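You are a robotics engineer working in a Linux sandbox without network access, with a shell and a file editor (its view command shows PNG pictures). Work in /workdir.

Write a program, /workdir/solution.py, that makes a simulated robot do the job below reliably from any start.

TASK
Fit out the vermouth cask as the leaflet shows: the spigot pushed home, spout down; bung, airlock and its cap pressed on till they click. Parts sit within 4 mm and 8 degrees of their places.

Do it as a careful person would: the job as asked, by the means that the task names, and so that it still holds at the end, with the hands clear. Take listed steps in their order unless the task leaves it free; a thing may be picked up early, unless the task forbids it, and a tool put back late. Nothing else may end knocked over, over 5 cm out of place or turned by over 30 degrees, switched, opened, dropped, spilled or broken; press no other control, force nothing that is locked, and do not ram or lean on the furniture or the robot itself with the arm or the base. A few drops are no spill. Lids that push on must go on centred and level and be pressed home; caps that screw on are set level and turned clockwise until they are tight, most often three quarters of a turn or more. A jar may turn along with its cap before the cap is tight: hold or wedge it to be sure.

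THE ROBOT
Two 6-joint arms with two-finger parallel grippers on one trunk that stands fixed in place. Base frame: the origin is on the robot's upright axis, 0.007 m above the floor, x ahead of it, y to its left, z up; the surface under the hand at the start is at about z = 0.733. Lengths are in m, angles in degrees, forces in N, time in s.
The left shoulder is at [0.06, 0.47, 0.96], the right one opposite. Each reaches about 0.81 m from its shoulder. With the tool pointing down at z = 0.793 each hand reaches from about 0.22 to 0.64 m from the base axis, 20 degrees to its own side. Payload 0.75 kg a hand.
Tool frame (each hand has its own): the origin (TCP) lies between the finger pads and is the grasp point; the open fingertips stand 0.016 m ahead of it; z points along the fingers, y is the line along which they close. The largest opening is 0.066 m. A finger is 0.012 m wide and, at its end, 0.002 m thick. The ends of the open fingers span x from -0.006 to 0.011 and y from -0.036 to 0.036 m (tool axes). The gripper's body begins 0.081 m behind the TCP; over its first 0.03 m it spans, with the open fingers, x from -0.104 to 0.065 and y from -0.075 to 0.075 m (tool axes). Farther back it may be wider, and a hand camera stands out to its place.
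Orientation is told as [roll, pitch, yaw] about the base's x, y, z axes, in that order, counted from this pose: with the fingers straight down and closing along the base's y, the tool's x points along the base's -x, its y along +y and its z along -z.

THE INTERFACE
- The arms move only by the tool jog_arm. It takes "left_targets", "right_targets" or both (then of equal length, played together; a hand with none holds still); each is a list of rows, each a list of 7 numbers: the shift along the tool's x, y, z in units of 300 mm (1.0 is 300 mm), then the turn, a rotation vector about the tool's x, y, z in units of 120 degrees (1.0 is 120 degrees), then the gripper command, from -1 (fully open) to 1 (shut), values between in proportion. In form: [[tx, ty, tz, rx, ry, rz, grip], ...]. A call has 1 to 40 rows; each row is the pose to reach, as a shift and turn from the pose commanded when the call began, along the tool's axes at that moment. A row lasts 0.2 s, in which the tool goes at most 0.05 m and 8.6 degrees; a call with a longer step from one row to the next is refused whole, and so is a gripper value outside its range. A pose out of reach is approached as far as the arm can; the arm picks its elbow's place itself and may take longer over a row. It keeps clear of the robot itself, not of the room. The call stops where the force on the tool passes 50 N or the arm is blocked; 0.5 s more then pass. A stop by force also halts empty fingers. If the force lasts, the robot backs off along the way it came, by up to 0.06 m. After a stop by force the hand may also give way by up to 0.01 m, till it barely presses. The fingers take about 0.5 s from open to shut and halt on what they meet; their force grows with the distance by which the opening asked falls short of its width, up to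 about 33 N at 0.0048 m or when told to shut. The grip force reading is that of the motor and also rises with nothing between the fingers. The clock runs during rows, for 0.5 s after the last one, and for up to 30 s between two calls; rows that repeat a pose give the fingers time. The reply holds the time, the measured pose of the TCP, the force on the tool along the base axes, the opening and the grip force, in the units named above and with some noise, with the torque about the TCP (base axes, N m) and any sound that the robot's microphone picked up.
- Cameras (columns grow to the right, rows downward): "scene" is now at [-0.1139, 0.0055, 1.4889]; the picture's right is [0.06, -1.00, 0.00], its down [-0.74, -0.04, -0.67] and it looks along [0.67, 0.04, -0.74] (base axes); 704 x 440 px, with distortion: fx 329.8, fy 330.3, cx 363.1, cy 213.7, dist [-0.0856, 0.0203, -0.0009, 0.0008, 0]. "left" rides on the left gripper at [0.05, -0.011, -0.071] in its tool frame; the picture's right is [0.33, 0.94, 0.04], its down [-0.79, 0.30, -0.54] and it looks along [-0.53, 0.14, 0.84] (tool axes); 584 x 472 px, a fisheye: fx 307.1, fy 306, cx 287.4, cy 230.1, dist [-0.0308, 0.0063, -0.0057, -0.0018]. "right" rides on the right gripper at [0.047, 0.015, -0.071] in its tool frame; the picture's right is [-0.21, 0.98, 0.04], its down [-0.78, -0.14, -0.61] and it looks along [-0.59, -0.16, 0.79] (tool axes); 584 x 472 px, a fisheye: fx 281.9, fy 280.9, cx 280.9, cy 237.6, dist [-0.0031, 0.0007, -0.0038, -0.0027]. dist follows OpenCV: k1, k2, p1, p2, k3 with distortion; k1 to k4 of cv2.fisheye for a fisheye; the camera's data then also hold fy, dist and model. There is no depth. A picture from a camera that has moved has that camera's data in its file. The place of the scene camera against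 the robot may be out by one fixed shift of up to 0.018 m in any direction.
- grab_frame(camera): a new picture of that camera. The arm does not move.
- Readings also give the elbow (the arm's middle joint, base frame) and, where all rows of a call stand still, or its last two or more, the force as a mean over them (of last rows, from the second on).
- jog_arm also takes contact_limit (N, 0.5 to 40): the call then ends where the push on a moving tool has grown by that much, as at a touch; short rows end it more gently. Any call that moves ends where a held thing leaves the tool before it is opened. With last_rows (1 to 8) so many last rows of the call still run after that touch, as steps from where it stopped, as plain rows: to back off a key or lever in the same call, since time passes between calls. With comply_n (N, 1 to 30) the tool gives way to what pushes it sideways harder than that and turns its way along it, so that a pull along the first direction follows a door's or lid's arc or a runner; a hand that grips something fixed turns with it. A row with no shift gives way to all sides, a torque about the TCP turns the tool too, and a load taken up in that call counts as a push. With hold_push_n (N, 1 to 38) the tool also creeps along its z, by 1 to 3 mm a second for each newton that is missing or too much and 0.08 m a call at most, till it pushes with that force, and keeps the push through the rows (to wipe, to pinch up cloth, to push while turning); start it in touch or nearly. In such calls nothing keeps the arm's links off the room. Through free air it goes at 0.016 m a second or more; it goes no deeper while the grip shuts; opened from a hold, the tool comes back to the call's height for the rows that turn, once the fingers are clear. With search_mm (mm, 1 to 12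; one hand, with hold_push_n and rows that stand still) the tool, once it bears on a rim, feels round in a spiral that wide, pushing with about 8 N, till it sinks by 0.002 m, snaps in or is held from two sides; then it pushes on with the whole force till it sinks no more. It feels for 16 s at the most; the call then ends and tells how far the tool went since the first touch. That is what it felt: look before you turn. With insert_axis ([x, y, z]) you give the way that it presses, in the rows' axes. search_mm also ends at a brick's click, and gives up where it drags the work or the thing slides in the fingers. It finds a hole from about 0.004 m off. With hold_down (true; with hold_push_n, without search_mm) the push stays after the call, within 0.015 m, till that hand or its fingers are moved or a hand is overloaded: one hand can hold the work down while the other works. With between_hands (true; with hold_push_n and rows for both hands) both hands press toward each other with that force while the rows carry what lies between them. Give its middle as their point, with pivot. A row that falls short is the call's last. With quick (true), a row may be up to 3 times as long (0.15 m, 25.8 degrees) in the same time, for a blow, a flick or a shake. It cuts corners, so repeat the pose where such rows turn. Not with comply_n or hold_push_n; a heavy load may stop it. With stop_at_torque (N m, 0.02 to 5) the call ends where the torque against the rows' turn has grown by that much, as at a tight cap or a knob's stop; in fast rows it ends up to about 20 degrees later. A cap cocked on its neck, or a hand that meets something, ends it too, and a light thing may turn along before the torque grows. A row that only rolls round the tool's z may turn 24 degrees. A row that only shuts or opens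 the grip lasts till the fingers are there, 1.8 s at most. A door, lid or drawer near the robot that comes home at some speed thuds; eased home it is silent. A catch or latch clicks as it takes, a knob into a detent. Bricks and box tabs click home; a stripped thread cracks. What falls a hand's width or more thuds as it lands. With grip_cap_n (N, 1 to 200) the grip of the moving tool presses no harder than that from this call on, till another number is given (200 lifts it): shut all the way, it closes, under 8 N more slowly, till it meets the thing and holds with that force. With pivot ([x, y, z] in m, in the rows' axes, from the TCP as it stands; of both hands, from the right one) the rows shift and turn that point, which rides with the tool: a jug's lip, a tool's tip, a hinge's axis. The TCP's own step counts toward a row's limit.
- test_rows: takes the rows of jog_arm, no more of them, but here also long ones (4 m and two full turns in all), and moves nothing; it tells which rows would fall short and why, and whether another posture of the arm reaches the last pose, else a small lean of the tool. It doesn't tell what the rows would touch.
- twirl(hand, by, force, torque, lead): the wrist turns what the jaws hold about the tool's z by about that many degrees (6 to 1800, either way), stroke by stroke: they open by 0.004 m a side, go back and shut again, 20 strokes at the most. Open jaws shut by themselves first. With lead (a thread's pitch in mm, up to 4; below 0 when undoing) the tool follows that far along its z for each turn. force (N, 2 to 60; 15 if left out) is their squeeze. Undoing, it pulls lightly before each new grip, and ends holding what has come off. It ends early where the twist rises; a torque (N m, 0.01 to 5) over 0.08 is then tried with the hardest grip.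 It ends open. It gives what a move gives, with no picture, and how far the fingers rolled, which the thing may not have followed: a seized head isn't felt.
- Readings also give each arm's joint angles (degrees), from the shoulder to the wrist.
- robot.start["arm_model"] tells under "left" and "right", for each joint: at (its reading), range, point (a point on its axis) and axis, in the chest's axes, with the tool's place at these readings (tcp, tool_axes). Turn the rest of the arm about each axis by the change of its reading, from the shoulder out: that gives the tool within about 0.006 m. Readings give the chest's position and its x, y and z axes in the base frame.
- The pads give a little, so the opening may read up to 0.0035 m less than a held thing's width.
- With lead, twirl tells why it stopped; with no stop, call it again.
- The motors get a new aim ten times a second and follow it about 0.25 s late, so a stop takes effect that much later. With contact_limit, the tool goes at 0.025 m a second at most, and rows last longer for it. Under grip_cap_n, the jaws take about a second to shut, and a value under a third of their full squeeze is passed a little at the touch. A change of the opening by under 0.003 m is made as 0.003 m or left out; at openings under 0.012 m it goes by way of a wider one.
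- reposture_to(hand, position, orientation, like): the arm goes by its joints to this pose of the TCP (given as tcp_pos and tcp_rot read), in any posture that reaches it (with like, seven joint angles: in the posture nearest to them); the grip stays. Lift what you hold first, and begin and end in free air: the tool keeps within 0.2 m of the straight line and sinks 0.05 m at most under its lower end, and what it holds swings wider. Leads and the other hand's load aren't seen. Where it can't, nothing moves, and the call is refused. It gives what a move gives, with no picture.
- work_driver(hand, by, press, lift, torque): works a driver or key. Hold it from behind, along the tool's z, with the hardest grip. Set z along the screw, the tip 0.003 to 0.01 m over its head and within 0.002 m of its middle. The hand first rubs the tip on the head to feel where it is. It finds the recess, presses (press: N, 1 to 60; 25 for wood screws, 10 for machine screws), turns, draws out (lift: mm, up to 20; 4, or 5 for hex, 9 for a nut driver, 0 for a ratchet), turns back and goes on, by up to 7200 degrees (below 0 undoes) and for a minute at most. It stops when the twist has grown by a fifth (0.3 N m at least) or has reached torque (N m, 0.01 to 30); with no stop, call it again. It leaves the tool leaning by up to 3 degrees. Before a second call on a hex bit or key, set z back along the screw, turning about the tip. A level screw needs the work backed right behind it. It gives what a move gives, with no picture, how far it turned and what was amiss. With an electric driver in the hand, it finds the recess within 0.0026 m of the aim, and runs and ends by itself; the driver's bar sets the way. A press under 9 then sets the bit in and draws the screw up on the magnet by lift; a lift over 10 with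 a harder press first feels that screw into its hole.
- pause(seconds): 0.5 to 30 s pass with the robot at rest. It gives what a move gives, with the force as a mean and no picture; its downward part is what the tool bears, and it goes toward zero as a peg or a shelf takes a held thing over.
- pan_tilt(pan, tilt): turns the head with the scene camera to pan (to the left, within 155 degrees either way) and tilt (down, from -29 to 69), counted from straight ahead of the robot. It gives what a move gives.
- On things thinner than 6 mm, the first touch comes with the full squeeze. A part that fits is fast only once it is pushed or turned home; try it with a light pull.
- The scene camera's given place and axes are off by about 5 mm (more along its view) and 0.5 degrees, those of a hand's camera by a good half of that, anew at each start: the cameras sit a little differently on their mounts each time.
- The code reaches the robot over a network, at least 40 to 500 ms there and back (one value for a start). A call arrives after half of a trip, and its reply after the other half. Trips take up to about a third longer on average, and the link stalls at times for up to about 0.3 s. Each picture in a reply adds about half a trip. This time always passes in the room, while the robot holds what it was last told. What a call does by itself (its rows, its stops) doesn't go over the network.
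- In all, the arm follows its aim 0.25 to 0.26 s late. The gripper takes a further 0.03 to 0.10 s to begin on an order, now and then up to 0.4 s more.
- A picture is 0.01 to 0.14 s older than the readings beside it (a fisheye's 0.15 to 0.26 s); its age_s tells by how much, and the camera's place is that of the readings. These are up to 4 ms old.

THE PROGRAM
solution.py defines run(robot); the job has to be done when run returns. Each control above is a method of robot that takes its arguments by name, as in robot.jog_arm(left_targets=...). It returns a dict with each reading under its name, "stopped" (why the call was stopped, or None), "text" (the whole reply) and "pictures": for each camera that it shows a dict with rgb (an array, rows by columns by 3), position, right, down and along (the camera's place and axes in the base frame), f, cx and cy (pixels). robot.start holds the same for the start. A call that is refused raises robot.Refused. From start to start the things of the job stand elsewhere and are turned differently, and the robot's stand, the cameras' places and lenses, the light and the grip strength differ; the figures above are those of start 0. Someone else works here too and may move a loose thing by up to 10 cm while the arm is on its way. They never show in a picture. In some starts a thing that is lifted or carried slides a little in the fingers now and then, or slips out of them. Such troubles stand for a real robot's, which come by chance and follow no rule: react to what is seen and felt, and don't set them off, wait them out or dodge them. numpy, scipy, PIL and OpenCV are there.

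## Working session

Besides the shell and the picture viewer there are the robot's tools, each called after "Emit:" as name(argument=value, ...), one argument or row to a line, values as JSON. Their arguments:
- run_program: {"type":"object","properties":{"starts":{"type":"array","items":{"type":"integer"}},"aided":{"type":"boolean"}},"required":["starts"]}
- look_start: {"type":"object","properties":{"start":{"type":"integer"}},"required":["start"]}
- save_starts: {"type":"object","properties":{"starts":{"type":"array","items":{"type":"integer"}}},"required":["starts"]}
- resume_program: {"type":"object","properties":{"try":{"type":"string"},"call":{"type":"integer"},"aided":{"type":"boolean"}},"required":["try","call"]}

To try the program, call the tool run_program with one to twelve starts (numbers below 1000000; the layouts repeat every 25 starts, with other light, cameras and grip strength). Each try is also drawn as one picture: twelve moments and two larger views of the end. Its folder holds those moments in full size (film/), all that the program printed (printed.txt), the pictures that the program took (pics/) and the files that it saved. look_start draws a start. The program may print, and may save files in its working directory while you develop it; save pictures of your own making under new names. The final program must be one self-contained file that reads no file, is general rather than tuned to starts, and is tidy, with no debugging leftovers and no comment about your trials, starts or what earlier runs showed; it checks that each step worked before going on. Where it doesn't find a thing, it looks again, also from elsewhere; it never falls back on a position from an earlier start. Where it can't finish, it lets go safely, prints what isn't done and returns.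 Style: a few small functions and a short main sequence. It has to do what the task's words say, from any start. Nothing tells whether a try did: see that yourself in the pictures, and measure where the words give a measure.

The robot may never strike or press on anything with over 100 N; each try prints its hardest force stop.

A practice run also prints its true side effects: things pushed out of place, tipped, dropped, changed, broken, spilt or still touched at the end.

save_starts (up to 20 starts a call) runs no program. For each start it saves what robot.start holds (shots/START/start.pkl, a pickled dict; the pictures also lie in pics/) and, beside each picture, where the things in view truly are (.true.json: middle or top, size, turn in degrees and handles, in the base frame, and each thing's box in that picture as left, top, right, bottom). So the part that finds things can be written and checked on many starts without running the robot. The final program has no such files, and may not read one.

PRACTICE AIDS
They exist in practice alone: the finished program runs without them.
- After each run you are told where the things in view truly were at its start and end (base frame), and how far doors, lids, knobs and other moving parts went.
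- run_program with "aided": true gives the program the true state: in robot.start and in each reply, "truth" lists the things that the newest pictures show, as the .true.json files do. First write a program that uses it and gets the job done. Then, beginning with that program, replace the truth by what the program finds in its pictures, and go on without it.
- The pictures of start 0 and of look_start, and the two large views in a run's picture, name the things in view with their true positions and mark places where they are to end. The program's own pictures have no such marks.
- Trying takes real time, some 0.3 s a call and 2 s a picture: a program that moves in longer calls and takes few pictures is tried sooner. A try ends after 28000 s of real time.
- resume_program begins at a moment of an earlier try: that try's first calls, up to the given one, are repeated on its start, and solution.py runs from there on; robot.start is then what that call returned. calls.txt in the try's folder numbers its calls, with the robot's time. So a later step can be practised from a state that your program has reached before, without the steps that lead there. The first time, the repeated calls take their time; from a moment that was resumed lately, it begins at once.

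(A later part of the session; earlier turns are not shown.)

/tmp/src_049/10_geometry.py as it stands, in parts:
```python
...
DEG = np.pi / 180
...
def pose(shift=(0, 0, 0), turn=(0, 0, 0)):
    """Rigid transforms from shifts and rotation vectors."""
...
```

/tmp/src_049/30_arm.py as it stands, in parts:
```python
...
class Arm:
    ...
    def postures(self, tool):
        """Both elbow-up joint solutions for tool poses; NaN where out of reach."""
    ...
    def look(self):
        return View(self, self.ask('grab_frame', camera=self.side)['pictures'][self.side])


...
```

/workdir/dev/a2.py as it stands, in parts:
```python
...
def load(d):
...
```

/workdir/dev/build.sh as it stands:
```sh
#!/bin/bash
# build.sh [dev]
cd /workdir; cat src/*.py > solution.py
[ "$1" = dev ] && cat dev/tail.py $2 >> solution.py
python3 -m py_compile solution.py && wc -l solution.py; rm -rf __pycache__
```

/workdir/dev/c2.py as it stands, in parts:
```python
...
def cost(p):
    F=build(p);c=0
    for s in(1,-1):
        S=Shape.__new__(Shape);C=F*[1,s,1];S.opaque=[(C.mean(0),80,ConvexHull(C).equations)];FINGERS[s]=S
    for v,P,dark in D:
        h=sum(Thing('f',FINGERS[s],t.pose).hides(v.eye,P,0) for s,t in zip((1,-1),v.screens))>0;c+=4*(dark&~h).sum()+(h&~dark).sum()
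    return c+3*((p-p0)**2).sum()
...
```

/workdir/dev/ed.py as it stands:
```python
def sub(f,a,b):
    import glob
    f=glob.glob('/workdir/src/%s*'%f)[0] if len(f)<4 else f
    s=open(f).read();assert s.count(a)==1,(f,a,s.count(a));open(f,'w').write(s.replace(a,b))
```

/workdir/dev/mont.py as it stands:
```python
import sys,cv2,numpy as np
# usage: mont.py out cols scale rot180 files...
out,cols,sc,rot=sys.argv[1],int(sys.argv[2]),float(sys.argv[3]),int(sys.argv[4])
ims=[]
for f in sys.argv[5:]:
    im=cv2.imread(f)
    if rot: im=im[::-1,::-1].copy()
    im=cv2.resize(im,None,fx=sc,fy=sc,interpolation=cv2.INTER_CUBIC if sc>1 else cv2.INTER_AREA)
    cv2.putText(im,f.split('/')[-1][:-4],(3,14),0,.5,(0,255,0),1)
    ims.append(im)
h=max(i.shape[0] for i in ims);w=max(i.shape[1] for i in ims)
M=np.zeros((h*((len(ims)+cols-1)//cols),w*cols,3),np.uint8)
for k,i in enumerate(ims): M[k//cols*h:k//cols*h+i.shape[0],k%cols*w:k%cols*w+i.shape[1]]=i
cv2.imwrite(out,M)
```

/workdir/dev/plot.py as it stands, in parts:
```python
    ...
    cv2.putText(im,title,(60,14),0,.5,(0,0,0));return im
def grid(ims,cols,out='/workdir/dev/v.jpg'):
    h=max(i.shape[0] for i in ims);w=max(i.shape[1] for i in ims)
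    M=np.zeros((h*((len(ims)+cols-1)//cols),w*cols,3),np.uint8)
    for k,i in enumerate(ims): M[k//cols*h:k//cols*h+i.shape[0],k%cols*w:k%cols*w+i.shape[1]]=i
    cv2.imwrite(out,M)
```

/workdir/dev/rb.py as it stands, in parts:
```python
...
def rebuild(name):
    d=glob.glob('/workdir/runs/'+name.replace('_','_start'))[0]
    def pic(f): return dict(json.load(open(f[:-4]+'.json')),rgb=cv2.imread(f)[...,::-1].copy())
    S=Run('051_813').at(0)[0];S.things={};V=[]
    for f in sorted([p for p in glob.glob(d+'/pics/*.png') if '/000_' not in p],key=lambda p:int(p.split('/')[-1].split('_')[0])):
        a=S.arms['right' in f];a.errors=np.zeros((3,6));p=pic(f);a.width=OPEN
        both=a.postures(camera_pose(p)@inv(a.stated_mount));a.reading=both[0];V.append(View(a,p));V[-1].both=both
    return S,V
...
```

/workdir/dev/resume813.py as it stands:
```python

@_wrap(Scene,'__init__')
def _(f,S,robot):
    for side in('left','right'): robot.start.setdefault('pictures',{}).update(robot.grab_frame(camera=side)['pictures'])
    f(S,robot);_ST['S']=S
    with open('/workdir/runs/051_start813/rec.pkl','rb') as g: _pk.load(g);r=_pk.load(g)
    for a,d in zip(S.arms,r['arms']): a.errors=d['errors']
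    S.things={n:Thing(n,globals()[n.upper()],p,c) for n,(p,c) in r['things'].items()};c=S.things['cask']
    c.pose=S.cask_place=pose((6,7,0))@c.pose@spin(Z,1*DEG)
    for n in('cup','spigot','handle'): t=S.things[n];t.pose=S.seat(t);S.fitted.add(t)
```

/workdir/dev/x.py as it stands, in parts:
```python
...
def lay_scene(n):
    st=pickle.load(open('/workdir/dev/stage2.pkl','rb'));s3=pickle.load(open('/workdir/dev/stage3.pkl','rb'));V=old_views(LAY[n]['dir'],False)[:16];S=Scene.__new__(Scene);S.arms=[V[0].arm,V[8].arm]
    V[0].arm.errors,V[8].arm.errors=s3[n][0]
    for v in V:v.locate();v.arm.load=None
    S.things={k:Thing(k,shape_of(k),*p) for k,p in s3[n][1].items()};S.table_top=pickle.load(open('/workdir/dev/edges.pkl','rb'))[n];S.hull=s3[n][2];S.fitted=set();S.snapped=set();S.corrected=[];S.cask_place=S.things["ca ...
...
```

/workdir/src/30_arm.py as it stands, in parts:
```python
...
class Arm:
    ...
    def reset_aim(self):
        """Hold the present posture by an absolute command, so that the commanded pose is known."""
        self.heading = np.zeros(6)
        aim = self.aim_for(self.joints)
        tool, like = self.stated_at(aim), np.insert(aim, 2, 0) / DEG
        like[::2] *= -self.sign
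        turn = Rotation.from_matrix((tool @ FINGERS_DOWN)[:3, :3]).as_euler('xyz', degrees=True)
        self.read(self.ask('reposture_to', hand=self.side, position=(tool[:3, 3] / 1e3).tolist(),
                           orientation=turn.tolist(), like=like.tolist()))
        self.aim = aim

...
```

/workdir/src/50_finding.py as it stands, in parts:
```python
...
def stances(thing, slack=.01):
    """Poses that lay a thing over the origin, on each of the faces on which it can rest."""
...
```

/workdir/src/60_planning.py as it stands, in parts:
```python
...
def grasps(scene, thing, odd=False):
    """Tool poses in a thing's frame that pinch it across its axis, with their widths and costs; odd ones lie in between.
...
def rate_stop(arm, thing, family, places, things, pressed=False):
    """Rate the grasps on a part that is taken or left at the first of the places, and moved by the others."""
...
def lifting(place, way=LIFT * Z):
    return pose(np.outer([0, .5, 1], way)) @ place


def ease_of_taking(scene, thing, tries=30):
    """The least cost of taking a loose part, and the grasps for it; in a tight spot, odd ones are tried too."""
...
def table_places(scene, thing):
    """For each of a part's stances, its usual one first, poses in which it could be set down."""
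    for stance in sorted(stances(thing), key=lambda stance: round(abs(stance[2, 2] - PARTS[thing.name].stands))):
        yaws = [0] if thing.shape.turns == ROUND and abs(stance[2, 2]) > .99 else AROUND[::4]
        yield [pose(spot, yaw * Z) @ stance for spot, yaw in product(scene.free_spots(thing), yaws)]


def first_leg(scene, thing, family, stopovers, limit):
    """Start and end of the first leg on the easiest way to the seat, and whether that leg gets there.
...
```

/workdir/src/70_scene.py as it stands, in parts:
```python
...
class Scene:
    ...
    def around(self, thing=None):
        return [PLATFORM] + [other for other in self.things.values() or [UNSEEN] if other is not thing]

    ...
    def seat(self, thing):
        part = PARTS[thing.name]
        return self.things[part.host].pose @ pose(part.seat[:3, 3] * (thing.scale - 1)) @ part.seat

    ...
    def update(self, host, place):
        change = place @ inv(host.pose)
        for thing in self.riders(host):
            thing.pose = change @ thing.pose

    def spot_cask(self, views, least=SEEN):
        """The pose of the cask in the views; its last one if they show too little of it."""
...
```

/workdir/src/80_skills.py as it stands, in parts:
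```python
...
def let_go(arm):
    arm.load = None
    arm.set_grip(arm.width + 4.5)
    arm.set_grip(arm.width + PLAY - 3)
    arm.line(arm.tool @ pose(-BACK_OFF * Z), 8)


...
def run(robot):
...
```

```bash
cd /workdir; dev/build.sh dev; grep -v "  cask \[" $(ls -d runs/055*)/log.txt | sed '/VISIT.*airlock/q' | cut -c1-200 | head -80
```

```text
1635 solution.py
[62 1187s] survey#0
[62 1187s] STOCK#1 bung [500.  99. 754.] z0.00; float [339. 485. 763.] z1.00; missing []
[62 1187s] VISIT#2 bung right cost 5.8 tilt 43 h 17 w 35.3 at [497.  86. 754.] q [ 52.  63.  46.   4.  28. 148.]
[68 1230s]   watch#3 bung table [0.6, 0.59] [-0.1 -0.2 -0.7  0.6 -0.2 -0. ]
[72 1236s]   settle 3 [ 0.1 -1.2  0.   0.3 -0.1  0. ] F [-19.9 -24.9   7.2]
[73 1237s]   width 30.8
[74 1239s] SET_DOWN#4 bung right cost 2.5 tilt 40 h 17 w 35.3 at [ 346. -114.  755.] q [ 38.  31. 109.  63.  42.  58.]
[78 1247s]   watch#5 bung hand [0.48, 0.51] [ 0.8  1.3  0.5  0.   0.5 -0.1]
[82 1253s]   settle 4 [-0.3 -1.3  0.1  0.3 -0.2  0.1] F [-9.3 -8.9  6.8]
[87 1260s]   watch#6 bung table [0.62, 0.61] [-1.  -0.3 -0.7  0.5 -0.5 -0.3]
[87 1260s] VISIT#7 bung left cost 1.9 tilt 31 h 23 w 35.3 at [ 346. -115.  755.] q [-59.  50.  68. -22.  36.  25.]
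[95 1277s]   watch#8 bung table [0.72, 0.72] [ 0.1 -0.   1.4 -0.   0.  -0. ]
[98 1282s]   settle 2 [-0.6  0.9  0.8 -0.2 -0.2 -0.1] F [-3.   6.3  1.6]
[99 1284s]   width 31.1
[100 1286s] INSERT#9 bung left cost 2.3 tilt 60 h 23 w 35.3 at [485. 181. 929.] q [-48.  11. 112.  82.  37.  74.]
[104 1295s]   watch#10 bung hand [0.62, 0.63] [-0.7 -1.4 -0.1  0.  -0.3  0.1] misfit [-2.1  1.  25.5  0.2  0.2  0.4]
[106 1298s]   watch#11 bung hand [0.63, 0.64] [ 0.1  0.1 -0.2 -0.  -0.2  0. ] misfit [-0.8 -0.2 17.5  0.5  0.3 -0. ]
[108 1301s]   settle 2 [-0.6 -0.1  0.3  0.  -0.  -0.2] F [ 4.3 -4.5  0.8]
[110 1303s]   watch#12 bung hand [0.65, 0.65] [ 0.2  0.3 -0.1 -0.3 -0.4  0.2] misfit [ 0.   0.   8.1 -0.3  0.2 -0.1]
[112 1307s]   push 6 F [-2.3  0.6 10.7] [-0.3 -0.2  7.3 -0.9 -0.5 -0.2] w 33.6
[113 1308s]   push 12 F [-0.4  0.9 11.3] [-0.9  0.9  1.6  0.1 -0.2 -0.4] w 33.6
[114 1309s]   push 18 F [ 3.3 -2.9 16.3] [-0.7  1.   1.7 -0.  -0.2 -0.3] w 33.6
[115 1310s]   push 24 F [ 4.6 -3.3 22.4] [-0.7  1.   1.8 -0.3 -0.1 -0.1] w 33.6
[116 1312s]    TEXT jog_arm ['heard: snap']
[116 1312s]   push 30 F [ 8.5 -3.9 27.2] [-0.4  1.1  1.3 -0.3  0.1 -0.2] w 33.6
[117 1313s]   push 0 F [ 0.2  3.8 -2.4] [-0.9  0.5  0.5 -0.2  0.3 -0.2] w 33.6
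[121 1318s]   watch#13 bung seat [0.72, 0.73, 0.72] [ 0.7 -0.1 -0.1 -0.1 -0.9  0.2] misfit [-0.2  0.5  0.4 -0.4 -0.6  0.1]
[121 1318s] VISIT#14 airlock right cost 0.9 tilt 8 h 54 w 39.5 at [434. -44. 757.] q [ 44.  46.  68.  -1.  58. -81.]
```

```bash
cd /workdir; dev/build.sh dev dev/resume813.py
```

```text
1645 solution.py
```

Emit:
resume_program(
  try="050_start813",
  call=581,
  aided=true,
)

```text
start 813: the program ran to its end; ended at 1705 s after 202 calls; force stops 1, the hardest at 50 N; side effects: none; picture: runs/056_start813/film.png
truly, at the start (base frame, m): vermouth cask middle [0.426, 0.184, 0.838], turned -95.0 degrees; wooden spigot middle [0.503, 0.357, 0.75], turned 82.0 degrees; spigot handle middle [0.559, -0.174, 0.757], turned 12.0 degrees; copper drip cup middle [0.25, 0.43, 0.75], turned -131.0 degrees; bored bung middle [0.441, 0.012, 0.75], turned -49.0 degrees; airlock body middle [0.452, -0.067, 0.756], turned 125.0 degrees; airlock cap middle [0.33, 0.02, 0.75], turned 37.0 degrees; fittings block middle [0.559, -0.051, 0.748], turned -78.0 degrees
truly, at the end (base frame, m): vermouth cask middle [0.432, 0.19, 0.838], turned -95.0 degrees; wooden spigot middle [0.36, 0.195, 0.81], turned -95.0 degrees; spigot handle middle [0.323, 0.198, 0.833], turned 86.0 degrees; copper drip cup middle [0.322, 0.198, 0.763], turned 56.0 degrees; airlock float middle [0.479, 0.187, 0.994], turned -123.0 degrees; bored bung middle [0.479, 0.186, 0.942], turned 46.0 degrees; airlock body middle [0.479, 0.186, 0.973], turned -117.0 degrees; airlock cap middle [0.479, 0.186, 1.014], turned 8.0 degrees; tap rest middle [0.444, 0.432, 0.758], turned -85.0 degrees
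All parts are fitted.
bunL > airR > floL > capL > hanL | fitted 7 | real 393 cpu 63
```

```bash
cd /workdir; dev/build.sh dev; grep -v "  cask \[" $(ls -d runs/056*)/log.txt | sed '/VISIT.*airlock/q' | egrep -v "push|settle" | cut -c1-160 | head -40
```

```text
1635 solution.py
[64 1402s] survey#0
[64 1402s] STOCK#1 bung [501.  73. 753.] z0.45; float [339. 485. 763.] z1.00; missing []
[64 1402s] VISIT#2 bung left cost 3.1 tilt 24 h 25 w 35.3 at [502.  85. 747.] q [-51.  63.  38.  24.  78.  24.]
[71 1446s]   watch#3 bung table [0.6, 0.46] [ 0.3 -1.1  0.2 -2.   1.7  0.1]
[77 1454s]   width 31.1
[78 1456s] INSERT#4 bung left cost 4.4 tilt 51 h 25 w 35.3 at [485. 182. 929.] q [-47.  11. 105.  58.  39. -83.]
[82 1465s]   watch#5 bung hand [0.58, 0.6] [-0.2  0.6 -0.4  0.1 -0.4 -0.1] misfit [ 0.1  0.4 25.7 -0.   0.6  0.2]
[84 1467s]   watch#6 bung hand [0.6, 0.6] [-0.1  0.2  0.  -0.  -0.1  0.1] misfit [-0.1  0.1 17.2 -0.5 -0.1  0.3]
[87 1471s]   watch#7 bung hand [0.57, 0.58] [ 0.3  0.1 -0.1  0.   0.  -0. ] misfit [ 0.1  1.4  2.8  0.5  0.1 -0.1]
[92 1478s]    TEXT jog_arm ['heard: snap']
[97 1485s]   watch#8 bung seat [0.67, 0.66, 0.68] [ 0.3 -1.3  0.2 -0.4  0.2 -0. ] misfit [ 0.3  0.2 -0.1 -0.3  0.2 -0.2]
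[97 1485s] VISIT#9 airlock right cost 0.9 tilt 7 h 54 w 39.5 at [434. -44. 757.] q [ 44.  47.  67.  -1.  60. -81.]
```

Emit:
run_program(
  starts=[813,313,836,838,848,523],
  aided=true,
)

```text
start 813: the program ran to its end; ended at 708 s after 354 calls; force stops 0; side effects: none; picture: runs/057_start813/film.png
truly, at the start (base frame, m): vermouth cask middle [0.426, 0.184, 0.838], turned -95.0 degrees; wooden spigot middle [0.503, 0.357, 0.75], turned 82.0 degrees; spigot handle middle [0.559, -0.174, 0.757], turned 12.0 degrees; copper drip cup middle [0.25, 0.43, 0.75], turned -131.0 degrees; bored bung middle [0.441, 0.012, 0.75], turned -49.0 degrees; airlock body middle [0.452, -0.067, 0.756], turned 125.0 degrees; airlock cap middle [0.33, 0.02, 0.75], turned 37.0 degrees; fittings block middle [0.559, -0.051, 0.748], turned -78.0 degrees
truly, at the end (base frame, m): vermouth cask middle [0.425, 0.186, 0.838], turned -94.0 degrees; wooden spigot middle [0.353, 0.191, 0.81], turned -94.0 degrees; spigot handle middle [0.316, 0.194, 0.833], turned 90.0 degrees; copper drip cup middle [0.317, 0.194, 0.763], turned 73.0 degrees; airlock float middle [0.471, 0.184, 0.994], turned 38.0 degrees; bored bung middle [0.472, 0.183, 0.942], turned -47.0 degrees; airlock body middle [0.472, 0.183, 0.973], turned -117.0 degrees; airlock cap middle [0.472, 0.183, 1.014], turned 67.0 degrees; tap rest middle [0.444, 0.432, 0.758], turned -85.0 degrees
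All parts are fitted.
casL floL _ casL cupL > spiL > spiL hanR > bunL > airR > floL > capL > hanL | fitted 7 | real 1051 cpu 190

start 313: the program ran to its end; ended at 797 s after 363 calls; force stops 0; side effects: none; picture: runs/057_start313/film.png
truly, at the start (base frame, m): vermouth cask middle [0.426, 0.184, 0.838], turned -95.0 degrees; wooden spigot middle [0.501, 0.353, 0.75], turned 84.0 degrees; spigot handle middle [0.559, -0.174, 0.757], turned 12.0 degrees; copper drip cup middle [0.25, 0.43, 0.75], turned -131.0 degrees; airlock float middle [0.614, 0.116, 0.763], turned -139.0 degrees; bored bung middle [0.441, 0.012, 0.75], turned -49.0 degrees; airlock body middle [0.452, -0.067, 0.756], turned 125.0 degrees; airlock cap middle [0.33, 0.02, 0.75], turned 37.0 degrees
truly, at the end (base frame, m): vermouth cask middle [0.423, 0.187, 0.838], turned -95.0 degrees; wooden spigot middle [0.352, 0.193, 0.81], turned -95.0 degrees; spigot handle middle [0.315, 0.196, 0.833], turned 85.0 degrees; copper drip cup middle [0.315, 0.196, 0.763], turned 72.0 degrees; airlock float middle [0.471, 0.183, 0.994], turned 40.0 degrees; bored bung middle [0.471, 0.183, 0.942], turned -109.0 degrees; airlock body middle [0.471, 0.183, 0.973], turned -124.0 degrees; airlock cap middle [0.471, 0.183, 1.014], turned 12.0 degrees; tap rest middle [0.444, 0.432, 0.758], turned -85.0 degrees
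All parts are fitted.
casL floL _ casL cupL > spiL > spiL hanR > bunL > airR > floL > capL > hanL | fitted 7 | real 1167 cpu 192

start 836: the program ran to its end; ended at 759 s after 368 calls; force stops 0; side effects: none; picture: runs/057_start836/film.png
truly, at the start (base frame, m): vermouth cask middle [0.394, 0.13, 0.833], turned -70.0 degrees; wooden spigot middle [0.415, 0.257, 0.758], turned -75.0 degrees; spigot handle middle [0.474, -0.044, 0.757], turned 176.0 degrees; copper drip cup middle [0.237, 0.408, 0.75], turned 155.0 degrees; airlock float middle [0.363, -0.057, 0.762], turned 43.0 degrees; bored bung middle [0.61, -0.171, 0.75], turned 125.0 degrees; airlock cap middle [0.406, -0.211, 0.75], turned -89.0 degrees; tap rest middle [0.311, 0.349, 0.757], turned -99.0 degrees; leaflet middle [0.524, 0.431, 0.873], turned -58.0 degrees
truly, at the end (base frame, m): vermouth cask middle [0.393, 0.13, 0.833], turned -71.0 degrees; wooden spigot middle [0.329, 0.108, 0.806], turned -71.0 degrees; spigot handle middle [0.295, 0.096, 0.828], turned 107.0 degrees; copper drip cup middle [0.294, 0.097, 0.762], turned -9.0 degrees; airlock float middle [0.437, 0.144, 0.98], turned 60.0 degrees; bored bung middle [0.435, 0.145, 0.932], turned 117.0 degrees; airlock body middle [0.435, 0.145, 0.961], turned 119.0 degrees; airlock cap middle [0.435, 0.145, 1.0], turned -98.0 degrees; tap rest middle [0.311, 0.349, 0.757], turned -99.0 degrees; leaflet middle [0.524, 0.431, 0.873], turned -58.0 degrees
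All parts are fitted.
spiL _ casL airL _ casL cupL > spiL > spiL hanR > bunR > airL > floL > capR > hanL | fitted 7 | real 1150 cpu 211

start 838: the program ran to its end; ended at 734 s after 355 calls; force stops 0; side effects: none; picture: runs/057_start838/film.png
truly, at the start (base frame, m): vermouth cask middle [0.426, 0.184, 0.838], turned -95.0 degrees; wooden spigot middle [0.504, 0.357, 0.75], turned 83.0 degrees; spigot handle middle [0.559, -0.174, 0.757], turned 12.0 degrees; copper drip cup middle [0.25, 0.43, 0.75], turned -131.0 degrees; airlock float middle [0.614, 0.116, 0.763], turned -139.0 degrees; bored bung middle [0.441, 0.012, 0.75], turned -49.0 degrees; airlock body middle [0.452, -0.067, 0.756], turned 125.0 degrees; airlock cap middle [0.33, 0.02, 0.75], turned 37.0 degrees; fittings block middle [0.559, -0.051, 0.748], turned -78.0 degrees; tap rest middle [0.444, 0.432, 0.758], turned -85.0 degrees
truly, at the end (base frame, m): vermouth cask middle [0.422, 0.186, 0.838], turned -94.0 degrees; wooden spigot middle [0.351, 0.191, 0.81], turned -94.0 degrees; spigot handle middle [0.313, 0.194, 0.833], turned 86.0 degrees; copper drip cup middle [0.314, 0.193, 0.763], turned 65.0 degrees; airlock float middle [0.47, 0.18, 0.994], turned 40.0 degrees; bored bung middle [0.47, 0.182, 0.942], turned -53.0 degrees; airlock body middle [0.47, 0.182, 0.973], turned -119.0 degrees; airlock cap middle [0.47, 0.182, 1.014], turned 7.0 degrees; tap rest middle [0.444, 0.432, 0.758], turned -85.0 degrees
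All parts are fitted.
casL floL _ casL cupL > spiL > spiL hanR > bunL > airR > floL > capL > hanL | fitted 7 | real 1072 cpu 192

start 848: the program ran to its end; ended at 704 s after 337 calls; force stops 0; side effects: none; picture: runs/057_start848/film.png
truly, at the start (base frame, m): vermouth cask middle [0.462, 0.053, 0.838], turned -91.0 degrees; wooden spigot middle [0.567, 0.174, 0.756], turned 176.0 degrees; spigot handle middle [0.448, -0.117, 0.763], turned 94.0 degrees; copper drip cup middle [0.503, -0.073, 0.757], turned -63.0 degrees; airlock float middle [0.374, -0.32, 0.768], turned 31.0 degrees; bored bung middle [0.389, -0.173, 0.756], turned -1.0 degrees; airlock body middle [0.637, -0.082, 0.762], turned 133.0 degrees; airlock cap middle [0.33, 0.171, 0.756], turned 48.0 degrees; fittings block middle [0.526, -0.218, 0.754], turned -84.0 degrees; tap rest middle [0.523, 0.294, 0.763], turned -81.0 degrees
truly, at the end (base frame, m): vermouth cask middle [0.463, 0.05, 0.838], turned -90.0 degrees; wooden spigot middle [0.397, 0.05, 0.811], turned -90.0 degrees; spigot handle middle [0.362, 0.05, 0.833], turned 91.0 degrees; copper drip cup middle [0.364, 0.05, 0.768], turned -102.0 degrees; airlock float middle [0.507, 0.05, 0.981], turned 106.0 degrees; bored bung middle [0.507, 0.05, 0.933], turned 110.0 degrees; airlock body middle [0.507, 0.05, 0.962], turned -107.0 degrees; airlock cap middle [0.507, 0.05, 0.999], turned 100.0 degrees; tap rest middle [0.523, 0.294, 0.763], turned -81.0 degrees
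All parts are fitted.
spiL _ airR _ cupR > spiL > spiL hanR > bunR > airR > floR > capL > hanL | fitted 7 | real 1100 cpu 211

start 523: the program ran to its end; ended at 922 s after 411 calls; force stops 1, the hardest at 50 N; side effects: none; picture: runs/057_start523/film.png
truly, at the start (base frame, m): vermouth cask middle [0.462, 0.053, 0.838], turned -91.0 degrees; wooden spigot middle [0.566, 0.146, 0.764], turned 97.0 degrees; spigot handle middle [0.448, -0.117, 0.763], turned 94.0 degrees; copper drip cup middle [0.503, -0.073, 0.757], turned -63.0 degrees; airlock float middle [0.374, -0.32, 0.768], turned 31.0 degrees; bored bung middle [0.389, -0.173, 0.756], turned -1.0 degrees; airlock body middle [0.637, -0.082, 0.762], turned 133.0 degrees; airlock cap middle [0.33, 0.171, 0.756], turned 48.0 degrees; fittings block middle [0.526, -0.218, 0.754], turned -84.0 degrees; tap rest middle [0.523, 0.294, 0.763], turned -81.0 degrees; leaflet middle [0.723, 0.211, 0.871], turned -85.0 degrees
truly, at the end (base frame, m): vermouth cask middle [0.463, 0.049, 0.838], turned -91.0 degrees; wooden spigot middle [0.398, 0.05, 0.811], turned -91.0 degrees; spigot handle middle [0.363, 0.051, 0.833], turned 90.0 degrees; copper drip cup middle [0.363, 0.051, 0.768], turned -109.0 degrees; airlock float middle [0.506, 0.049, 0.981], turned 118.0 degrees; bored bung middle [0.507, 0.048, 0.933], turned -51.0 degrees; airlock body middle [0.507, 0.048, 0.962], turned -121.0 degrees; airlock cap middle [0.507, 0.048, 0.999], turned 93.0 degrees; tap rest middle [0.523, 0.294, 0.763], turned -81.0 degrees
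All parts are fitted.
casL spiL _ casL airR _ casL cupR > spiL > spiL hanR > bunR > ! airR > floR > capL > hanL | fitted 7 | real 1294 cpu 241
```

```bash
cd /workdir/runs; cp -r ../src /tmp/src_057; for r in 813 523; do awk '/VISIT.* cask/{n=0;delete a} {a[n++]=$0} /VISIT.*cup/{for(i=0;i<n-1;i++)print a[i];exit}' 057_start$r/log.txt | cut -c1-150; done; for r in 056_start813 057_start523; do grep -B4 -A4 "SETBACK" $r/log.txt | cut -c1-230; done
```

```text
[100 230s] VISIT#9 cask left cost 2.7 tilt 30 h 77 w 26.0 at [408. 186. 737.] q [-53.  19. 121.  50.  29. -91.]
[105 241s]   cask [0.68] [ 0.1 -0.2  0.   0.   0.   0.3]
[105 241s]   watch#10 cask table [0.69, 0.67] [0.1 0.  0.  0.1 0.1 0.4]
[110 253s]   push 2 F [-14.4   2.9  -1.1] [471.4 181.1 733.1] w 41.6
[111 255s]   push 4 F [-15.2   3.6  -3.2] [474.1 185.5 732.1] w 41.6
[112 256s]   push 6 F [-15.    4.1  -3.8] [479.  190.  733.4] w 41.6
[117 263s]   cask [0.65] [  0.2 -10.9   3.3  -0.6  -0.6  -0.4]
[135 330s] VISIT#16 cask left cost 2.7 tilt 30 h 71 w 26.0 at [414.  53. 745.] q [-60.  37.  86.  37.  47. -82.]
[143 348s]   cask [0.74] [ 0.3  0.1  0.1 -0.   0.  -0.2]
[143 348s]   watch#17 cask table [0.74, 0.74] [ 0.4  0.   0.  -0.  -0.  -0.2]
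[148 362s]   push 2 F [-2.9 -6.9 -1. ] [506.5  53.5 744.3] w 42.1
[153 369s]   cask [0.74] [ 0.8 -4.7  1.6 -0.2 -0.4 -0.7]
[303 709s]   push 12 F [-2.3 -1.9  9.1] [-0.7  0.1  1.6  0.1  0.1  0.1] w 30.8
[304 710s]   push 18 F [13.9 13.1 17.9] [-0.9  0.   1.8  0.2  0.1 -0. ] w 30.8
[305 712s]   push 24 F [18.5 18.6 23.9] [-1.1 -0.   1.6  0.2  0.2  0. ] w 30.8
[306 713s]    TEXT jog_arm ['heard: snap', 'stopped in row 3 (right hand): the force on the tool passed its limit at 50 N (the readings are from after the stop); the commanded pose is now the measured one']
[307 714s] SETBACK stopped in row 3 (right hand): the force on the tool passed its limit at 50 N (the readings are from after the stop); the commanded pose is now the measured one ['push_home', 'press', 'push', 'play'] [33.7, 30.7
[311 719s]   cask [0.81] [-0.4  0.3 -0.1 -0.   0.   0.3]
[311 719s]   watch#55 bung seat [0.66, 0.66, 0.65] [ 1.3 -0.3  0.  -0.8 -0.4  0. ] misfit [-0.4 -0.2  0.   0.   0.  -0.5]
[311 719s] VISIT#56 airlock right cost 1.5 tilt 21 h 50 w 36.3 at [ 377. -121.  762.] q [ 60.  27. 107. -30.  43.  71.]
[316 731s]   cask [0.66] [ 0.5  1.7  0.4  0.  -0.  -0.3]
```

```bash
cd /workdir/dev; cat > ns.py <<'E'
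# ns.py run [before after]: the pictures around each re-survey of an unrecorded run
import sys,glob,json,subprocess,numpy as np
F=[];b,a=int(sys.argv[1]),int(sys.argv[2])
for name in sys.argv[3:]:
    d=glob.glob('/workdir/runs/'+name.replace('_','_start'))[0]
    P=sorted([p for p in glob.glob(d+'/pics/*.png') if '/000_' not in p],key=lambda p:int(p.split('/')[-1].split('_')[0]))
    s=''.join('L' if 'left' in p else 'R' for p in P);z=np.array([json.load(open(p[:-4]+'.json'))['position'][2] for p in P])
    for k in range(1,len(P)):
        if s[k:k+16]=='L'*8+'R'*8 and (z[k:k+16]>1.07).all(): F+=P[k-b:k]+P[k+16:k+16+a];print(name,k)
subprocess.run(['python','/workdir/dev/mont.py','/workdir/dev/v.jpg',str(a+b),str(round(3/(a+b),2)),'1']+F)
E
python ns.py 3 2 050_818 050_820 050_824 050_900
```

```text
050_818 17
050_820 40
050_824 35
050_900 33
050_900 71
```

View /workdir/dev/v.jpg

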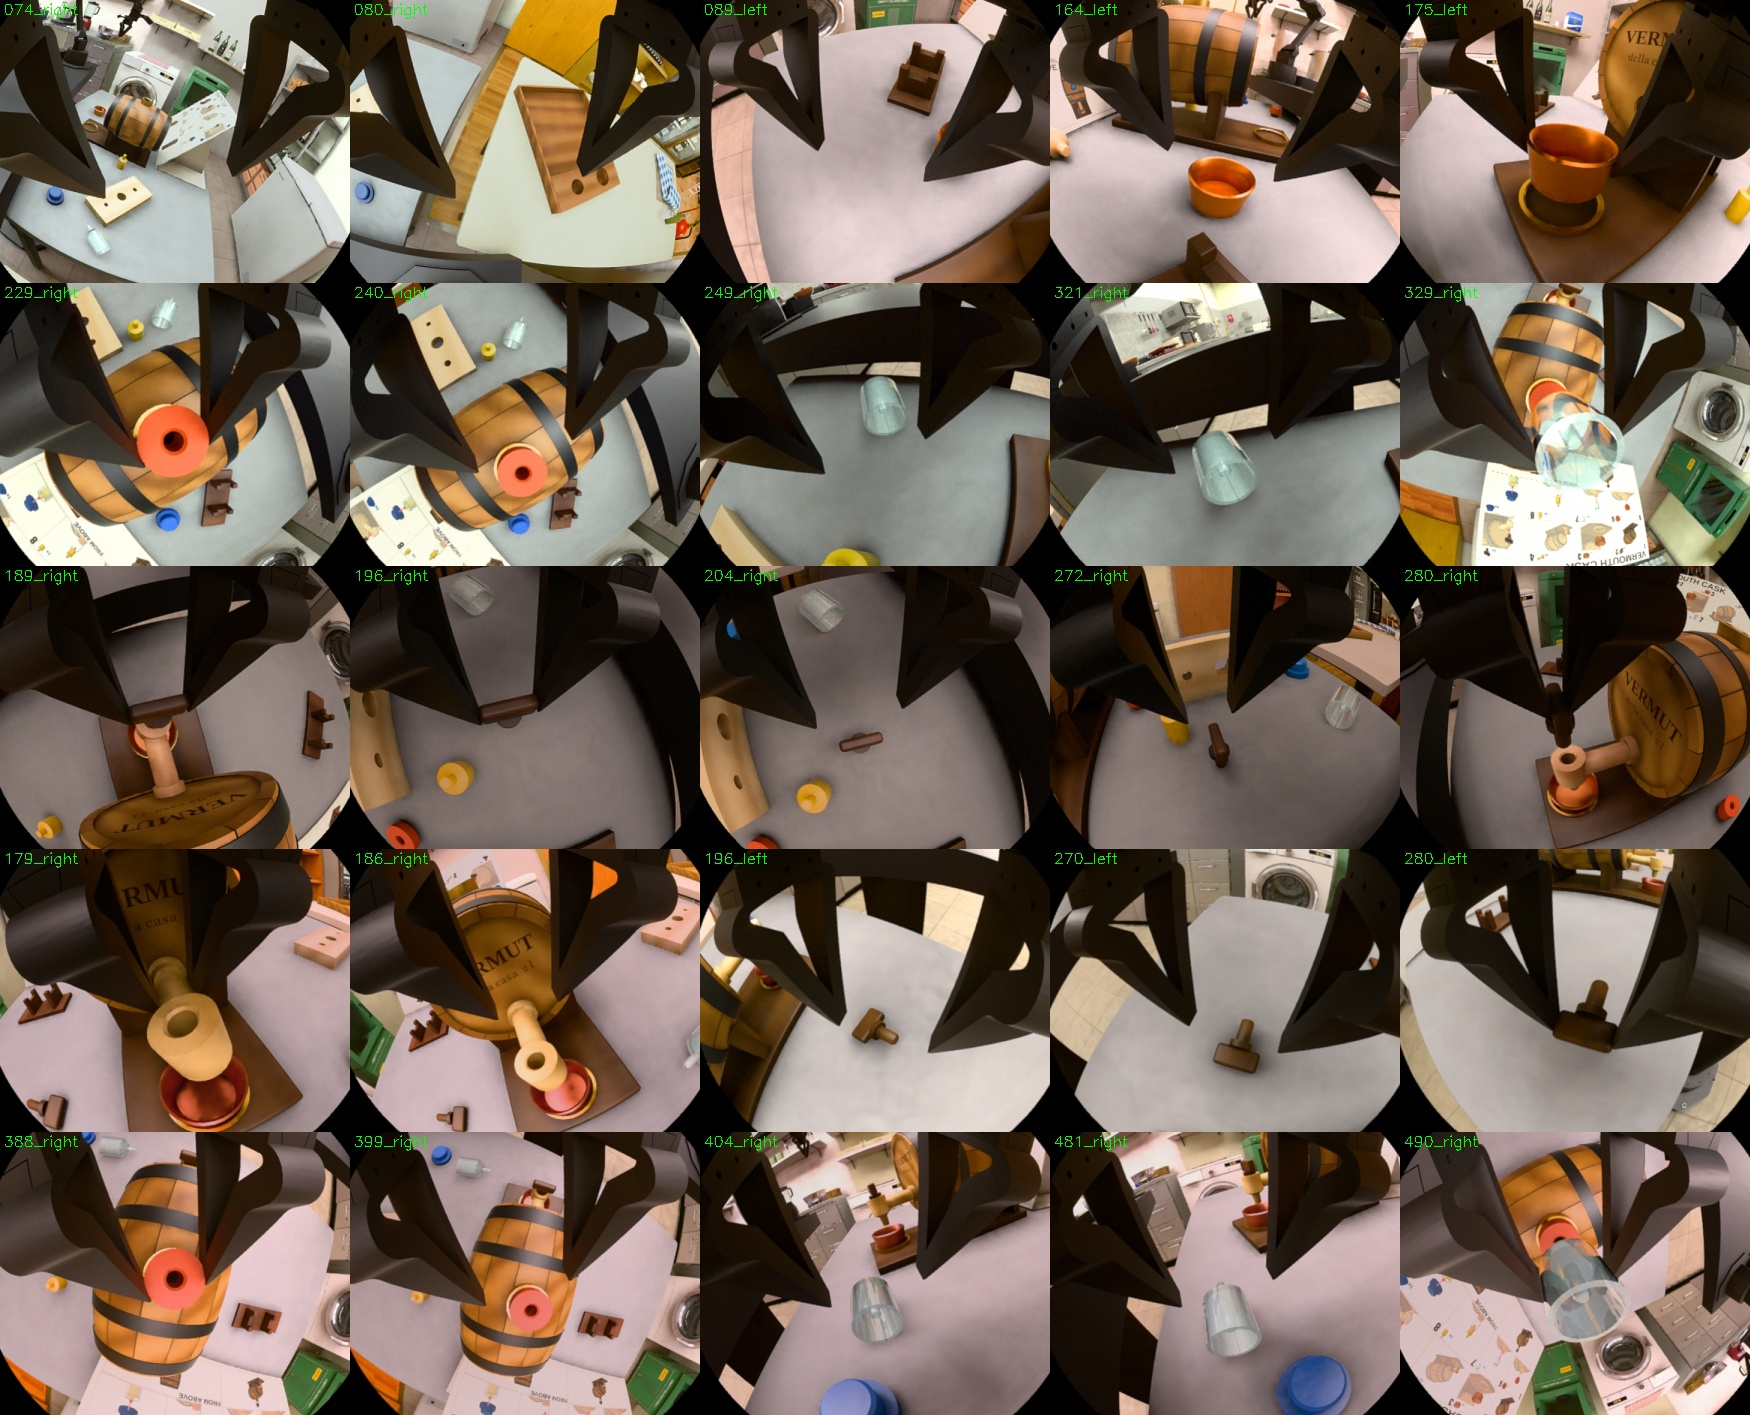

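```bash
cd /workdir/dev; grep -B5 "SETBACK the way" ../runs/04[3-9]*/log.txt | egrep "INSERT|VISIT|SET_DOWN|SETBACK" | cut -c9-200; python mock.py > /tmp/mock_before 2>&1; python - <<'E'
from ed import sub
sub('60','extra + pressed * np.exp((58 - postures[2, fine, 2] / DEG) / 12)','extra + np.exp((32 + 26 * pressed - postures[2, fine, 2] / DEG) / 12)  # a stretched arm is clumsy')
sub('80','''    let_go(arm)
    scene.update(cask, scene.spot_cask([arm.look()]))
''','''    let_go(arm)
    if way > 0:  # the fingertips may slide across the head
        cask.pose = place @ pose((inv(place) @ cask.pose)[0, 3] * X)
    scene.update(cask, scene.spot_cask([arm.look()]))
''')
E
```

```text
049_start774/log.txt:[253 584s] SETBACK the way is out of reach ['push_home', 'let_go', 'line', 'solve'] [33.5, 48.9]
```

```bash
cd /workdir/dev; python mock.py > /tmp/mock_after 2>&1; f(){ sort -n $1 | sed -E 's/\[want ([-0-9]+)[^]]*\]/[\1]/g; s/ [0-9]+s$//'; }; g(){ sed -E 's/([LR>_])[0-9]+(\/[0-9]+)?(e[0-9]+)?/\1/g'; }; diff <(f /tmp/mock_before|g) <(f /tmp/mock_after|g); f /tmp/mock_after
```

```text
12c12
< 11 [-30] | cas L | air L _ [29] | cup L > | spi L > L | han R > | bun R > | air L > | flo L > | cap R >
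---
> 11 [-30] | cas L | air L _ [29] | cup L > | spi L > L L | han R > | bun R > | air L > | flo L > | cap R >
15c15
< 14 | cup L > | spi L > L FAIL no hand can take the handle to its seat
---
> 14 | cup L > | spi L > L | han R _ L > | bun R > | air R > | flo R > | cap R >
17c17
< 17 | cup L > | spi L > R L | han R > | bun R > | air L > | flo R > | cap R >
---
> 17 | cup L > | spi L > R L | han R > | bun R > | air R > | flo R > | cap R >
23c23
< 23 [-45] | cas L | air R _ [44] | cup R > | spi L > L | han R > | bun R > | air R > | flo R > | cap L >
---
> 23 [-30] | cas L | air R _ [29] | cup R > | spi L > L | han R > | bun R > | air R > | flo R > | cap L >
 0 | cup L1/20 >1 | spi L2/19 >2 L7/61 R2/25 | han L1/20 >1 | bun R1/40 >2 | air R2/31 >2 | flo R2/30 >5 | cap R1/40 >2
 1 | cup R1/10 >2 | spi L2/12 >3 | han L1/0 >1 | bun R1/30 >2 | air R1/8 >3 | flo R2/30 >5 | cap L1/30 >2
 2 | cup R1/10 >3 | spi L1/19 >1 L4/41 | han R1/20 >1 | bun L1/10 >1 | air R1/21 >2 | flo R2/50 >5 | cap L1/20 >1
 3 | cup L1/20 >1 | spi L3/17 >3 | han L1/0 >1 | bun R1/0 _1 L1/20 >2 | air R3/24 >6e48 | flo L2/10 >4 | cap L2/40 >2
 4 | cup R1/0 _1 L2/10 >2 | spi L2/9 >2 L4/25 | han R1/40 >2 L2/10 | bun R1/40 >3e55 | air R1/13 >3 | flo L2/10 >4 | cap L1/20 >1
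 5 | cup L1/10 >2 | spi L1/9 >2 L4/48 | han R1/30 >1 | bun R1/40 >3 | air R2/31 >2 | flo L2/10 >4 | cap L2/40 >2
 6 | cup L2/10 >1 | spi L2/9 >2 L3/25 | han R1/30 >2 | bun R1/40 >4e49 | air R2/28 >2 | flo R2/50 >4 | cap L1/20 >2
 7 | cup L1/10 >1 | spi L1/9 >2 L3/25 | han R2/20 >2 | bun R1/40 >3e53 | air R2/22 >2 | flo R2/50 >4 | cap L2/30 >1
 8 | cup L1/10 >1 | spi L1/9 >2 L2/20 | han L2/20 >2 | bun R1/0 _1 L1/10 >1 | air L6/36 >4 | flo L2/20 >3 | cap R1/0 _1 L1/20 >1
 9 | cup L1/10 >1 | spi L1/8 >2 | han R2/40 >3 | bun L1/20 >2 | air L2/9 >3 | flo L2/20 >4 | cap R2/40 _1 L1/30 >2
10 | cup L1/10 >1 | spi L2/19 >2 L3/33 | han R2/30 >3 | bun L1/30 >2 | air R1/7 >4 | flo L2/40 >4 | cap R1/30 _1 L1/40 >2
11 [-30] | cas L0/0 | air L3/22 _1 [29] | cup L1/20 >1 | spi L3/17 >1 L4/52 L1/18 | han R1/20 >1 | bun R2/50 >4e46 | air L2/21 >2 | flo L2/20 >4 | cap R3/60 >6e51
12 | cup L1/10 >1 | spi L2/19 >2 L2/18 | han R0/0 >1 | bun R1/40 >2 | air R3/30 >2 | flo R2/40 >4 | cap R1/40 >3
13 [-75] | cas L1/10 | flo L2/30 _1 [74] | cup L1/10 >1 | spi L2/9 >2 L2/20 | han R3/50 >3 | bun L1/20 >1 | air R1/7 >5e51 | flo L2/10 >3 | cap L1/20 >2
14 | cup L1/10 >1 | spi L1/19 >2 L2/31 | han R2/20 _3 L6/47 >4 | bun R1/20 >2 | air R4/25 >5 | flo R2/40 >5 | cap R1/30 >2
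15 | cup L1/10 >1 | spi L2/9 >2 L2/33 | han L2/40 >1 | bun R1/20 _1 L1/0 >1 | air L2/13 >3 | flo R2/40 _1 L2/10 >4 | cap L2/40 >2
17 | cup L1/10 >1 | spi L2/19 >1 R5/10 L1/25 | han R1/10 >1 | bun R1/40 >3e51 | air R2/8 >3 | flo R2/50 >4 | cap R2/50 >3e54
18 | cup L1/10 >1 | spi L2/17 >2 L2/36 | han R0/0 >1 | bun R1/30 >2 | air R2/31 >2 | flo R2/30 >4 | cap R1/40 >2
19 | cup L1/10 >2 | spi L4/31 _2 L1/1 >3 L2/18 | han R1/0 >1 | bun R1/30 >2 | air R1/12 >3 | flo R2/30 >4 | cap R1/40 >2
20 | cup R1/10 >2 | spi L2/15 >3 | han R1/20 >1 | bun R1/40 >2 | air R1/12 >3 | flo R2/40 >4 | cap L1/30 >2
21 | cap L4/30 _1 | cup L1/10 >2 | spi L1/1 >3 L2/10 | han R2/30 >3 | bun L1/10 >1 | air R1/12 >3 | flo R3/60 >5 | cap L1/10 >1
22 | cup R1/30 >2 | spi L2/19 >2 | han R2/30 >3 | bun R3/57 >8e41 | air R1/7 >4 | flo L2/30 >4 | cap L1/40 >2
23 [-30] | cas L1/20 | air R5/36 _2 [29] | cup R1/20 >2 | spi L2/19 >1 L4/61 | han R1/20 >2 | bun R1/40 >4e45 | air R1/12 >3 | flo R2/50 >5 | cap L1/40 >2
24 | spi L6/28 _2 | cup L1/10 >2 | spi L2/19 >2 L2/36 | han R1/20 >2 | bun R4/30 >4e47 | air R2/31 >2 | flo R2/40 >5 | cap R1/40 >3
```

```bash
cd /workdir/dev; python - <<'E'
from ed import sub
sub('60','extra + np.exp((32 + 26 * pressed - postures[2, fine, 2] / DEG) / 12)  # a stretched arm is clumsy','extra + pressed * np.exp((58 - postures[2, fine, 2] / DEG) / 12)')
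sub('60','''    swing = np.abs(np.diff(options''','''    strain += np.exp((32 - options[..., 2] / DEG) / 8)  # a stretched arm has no reach to spare
    swing = np.abs(np.diff(options''')
E
grep -h "INSERT.*handle" ../runs/04[3-9]*_start{?14,?39,?64,?89,?24,?49,?74,?99}/log.txt 2>/dev/null| cut -c1-150; cat > h14.py <<'E'
from x import *
import x
S,V=lay_scene(14)
for n in('cup','spigot'): S.things[n].pose=S.seat(S.things[n])
t=S.things['handle'];print(t.middle,t.pose[2,2],[s[2,:3]*100 for s in stances(t)])
for k in range(8):
    fam=grasps(S,t,odd=k>0);t0=time.time();seat=S.seat(t)
    print('take',[round(rate_stop(a,t,fam,lifting(t.pose),S.around(t)).cost.min(),1) for a in S.arms],'seat',[round(rate_stop(a,t,fam,lifting(seat,32*seat[:3,2]),S.around(t)).cost.min(),1) for a in S.arms],end=' ')
    for so in([[]],table_places(S,t)):
        leg=first_leg(S,t,fam,so,np.inf);print(leg and (leg[0].arm.side,round(leg[0].cost,1),round(leg[1].cost,1),leg[2]),end=' ')
    print('%.0fs'%(time.time()-t0))
E
python h14.py | sed 's/np.float64//g'
```

```text
[166 372s] INSERT#27 handle left cost 3.9 tilt 44 h 36 w 7.8 at [354. 147. 814.] q [ -65.   14.  118. -118.  -45.   69.]
[168 400s] INSERT#27 handle left cost 2.8 tilt 49 h 31 w 7.8 at [354. 148. 815.] q [ -67.   16.  120. -109.  -47.   59.]
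[164 360s] INSERT#27 handle left cost 3.5 tilt 47 h 34 w 7.8 at [354. 148. 815.] q [ -66.   15.  119. -113.  -46.   64.]
[178 386s] INSERT#30 handle right cost 1.8 tilt 22 h 29 w 31.7 at [316.  72. 814.] q [ 72.  58.  31. -21.  89. -96.]
[231 541s] INSERT#29 handle right cost 1.4 tilt 11 h 29 w 31.7 at [316.  72. 817.] q [ 68.  55.  34. -10.  87. -99.]
[ 328.8 -234.9  762.2] 0.9999999999498225 [array([-95.6,   0. , -29.4]), array([   0.,    0., -100.]), array([  0. , -90.2,  43.2]), array([   0., -100.,    0.]), array([ -0.,  -0., 100.])]
take [(inf), (0.6)] seat [(0.9), (inf)] None None 9s
take [(inf), (1.2)] seat [(1.4), (inf)] None None 11s
take [(inf), (1.7)] seat [(1.9), (inf)] None ('right', (2.5), (3.4), np.False_) 4s
take [(inf), (0.8)] seat [(1.1), (inf)] None ('right', (1.3), (2.7), np.False_) 4s
take [(inf), (0.6)] seat [(1.0), (inf)] None None 10s
take [(inf), (0.7)] seat [(1.0), (inf)] None ('right', (1.9), (2.3), np.False_) 4s
take [(inf), (0.8)] seat [(1.1), (inf)] None ('right', (2.0), (2.4), np.False_) 4s
take [(inf), (1.5)] seat [(1.7), (inf)] None ('right', (2.0), (3.3), np.False_) 5s
```

```bash
cd /workdir/dev; python - <<'E'
from ed import sub
sub('60','''    for family in (ease_of_taking(scene, thing)[1], grasps(scene, thing, odd=True)):
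        if leg''','''    for attempt in range(5):
        family = grasps(scene, thing, odd=True) if attempt else ease_of_taking(scene, thing)[1]
        if leg''')
E
tail -c 200 ../src/70_scene.py | cat -A | tail -4; head -3 ../src/80_skills.py; python mock.py > /tmp/mock_after 2>&1; f(){ sort -n $1 | sed -E 's/\[want ([-0-9]+)[^]]*\]/[\1]/g; s/ [0-9]+s$//'; }; g(){ sed -E 's/([LR>_])[0-9]+(\/[0-9]+)?(e[0-9]+)?/\1/g'; }; diff <(f /tmp/mock_before|g) <(f /tmp/mock_after|g); f /tmp/mock_after | egrep "^(14|23|24|13)|FAIL|GAP|RANGE|JUMP"
```

```text
            raise Setback(f'the {thing.name} is not where it should be')$
        self.update(thing, place)$
        if thing is view.arm.load:$
            view.arm.grasp = inv(view.arm.tool) @ place$
# ----------------------------------------------------------------------------- handling

def inspect(scene, arm, thing):
9c9
<  8 | cup L > | spi L > L | han L > | bun R _ L > | air L > | flo L > | cap R _ L >
---
>  8 | cup L > | spi L > L | han L > | bun R _ L > | air R _ L > | flo L > | cap R _ L >
12c12
< 11 [-30] | cas L | air L _ [29] | cup L > | spi L > L | han R > | bun R > | air L > | flo L > | cap R >
---
> 11 [-30] | cas L | air L _ [29] | cup L > | spi L > L L | han R > | bun R > | air L > | flo L > | cap R >
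15c15
< 14 | cup L > | spi L > L FAIL no hand can take the handle to its seat
---
> 14 | cup L > | spi L > L | han R _ L > | bun R > | air R > | flo R > | cap R >
17c17
< 17 | cup L > | spi L > R L | han R > | bun R > | air L > | flo R > | cap R >
---
> 17 | cup L > | spi L > R L | han R > | bun R > | air R > | flo R > | cap R >
21,23c21,23
< 21 | cap L _ | cup L > | spi L > L | han R > | bun L > | air R > | flo R > | cap L >
< 22 | cup R > | spi L > | han R > | bun R > | air R > | flo L > | cap L >
< 23 [-45] | cas L | air R _ [44] | cup R > | spi L > L | han R > | bun R > | air R > | flo R > | cap L >
---
> 21 | cap L _ | cup L > | spi L > L | han R > | bun L > | air R > | flo L > | cap L >
> 22 | cup R > | spi L > | han R > | bun R _ L > | air R > | flo L > | cap L >
> 23 [-60] | cas L | air R _ [59] | cup R > | spi L > L | han R > | bun R > | air R > | flo R > | cap L >
13 [-75] | cas L1/10 | flo L2/30 _1 [74] | cup L1/10 >1 | spi L2/9 >2 L2/20 | han R3/50 >3 | bun L1/20 >1 | air R1/7 >5e51 | flo L2/20 >3 | cap L1/20 >2
14 | cup L1/10 >1 | spi L1/19 >2 L2/31 | han R2/12 _2 L7/18 >1 | bun R1/20 >2 | air R4/25 >5 | flo R2/40 >5 | cap R1/30 >2
23 [-60] | cas L1/20 | air R5/32 _2 [59] | cup R1/20 >2 | spi L2/19 >1 L4/61 | han R1/20 >2 | bun R3/50 >3 | air R1/21 >2 | flo R2/50 >5 | cap L1/40 >2
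24 | spi L4/25 _3 | cup L1/10 >2 | spi L2/9 >3 L2/25 | han R1/30 >2 | bun R4/30 >5e47 | air R2/31 >2 | flo R2/40 >5 | cap R1/40 >3
```

```bash
cd /workdir/dev; printf '\n\n' >> ../src/70_scene.py; ./build.sh dev; rm -rf /tmp/src_058; cp -r ../src /tmp/src_058
```

```text
1641 solution.py
```

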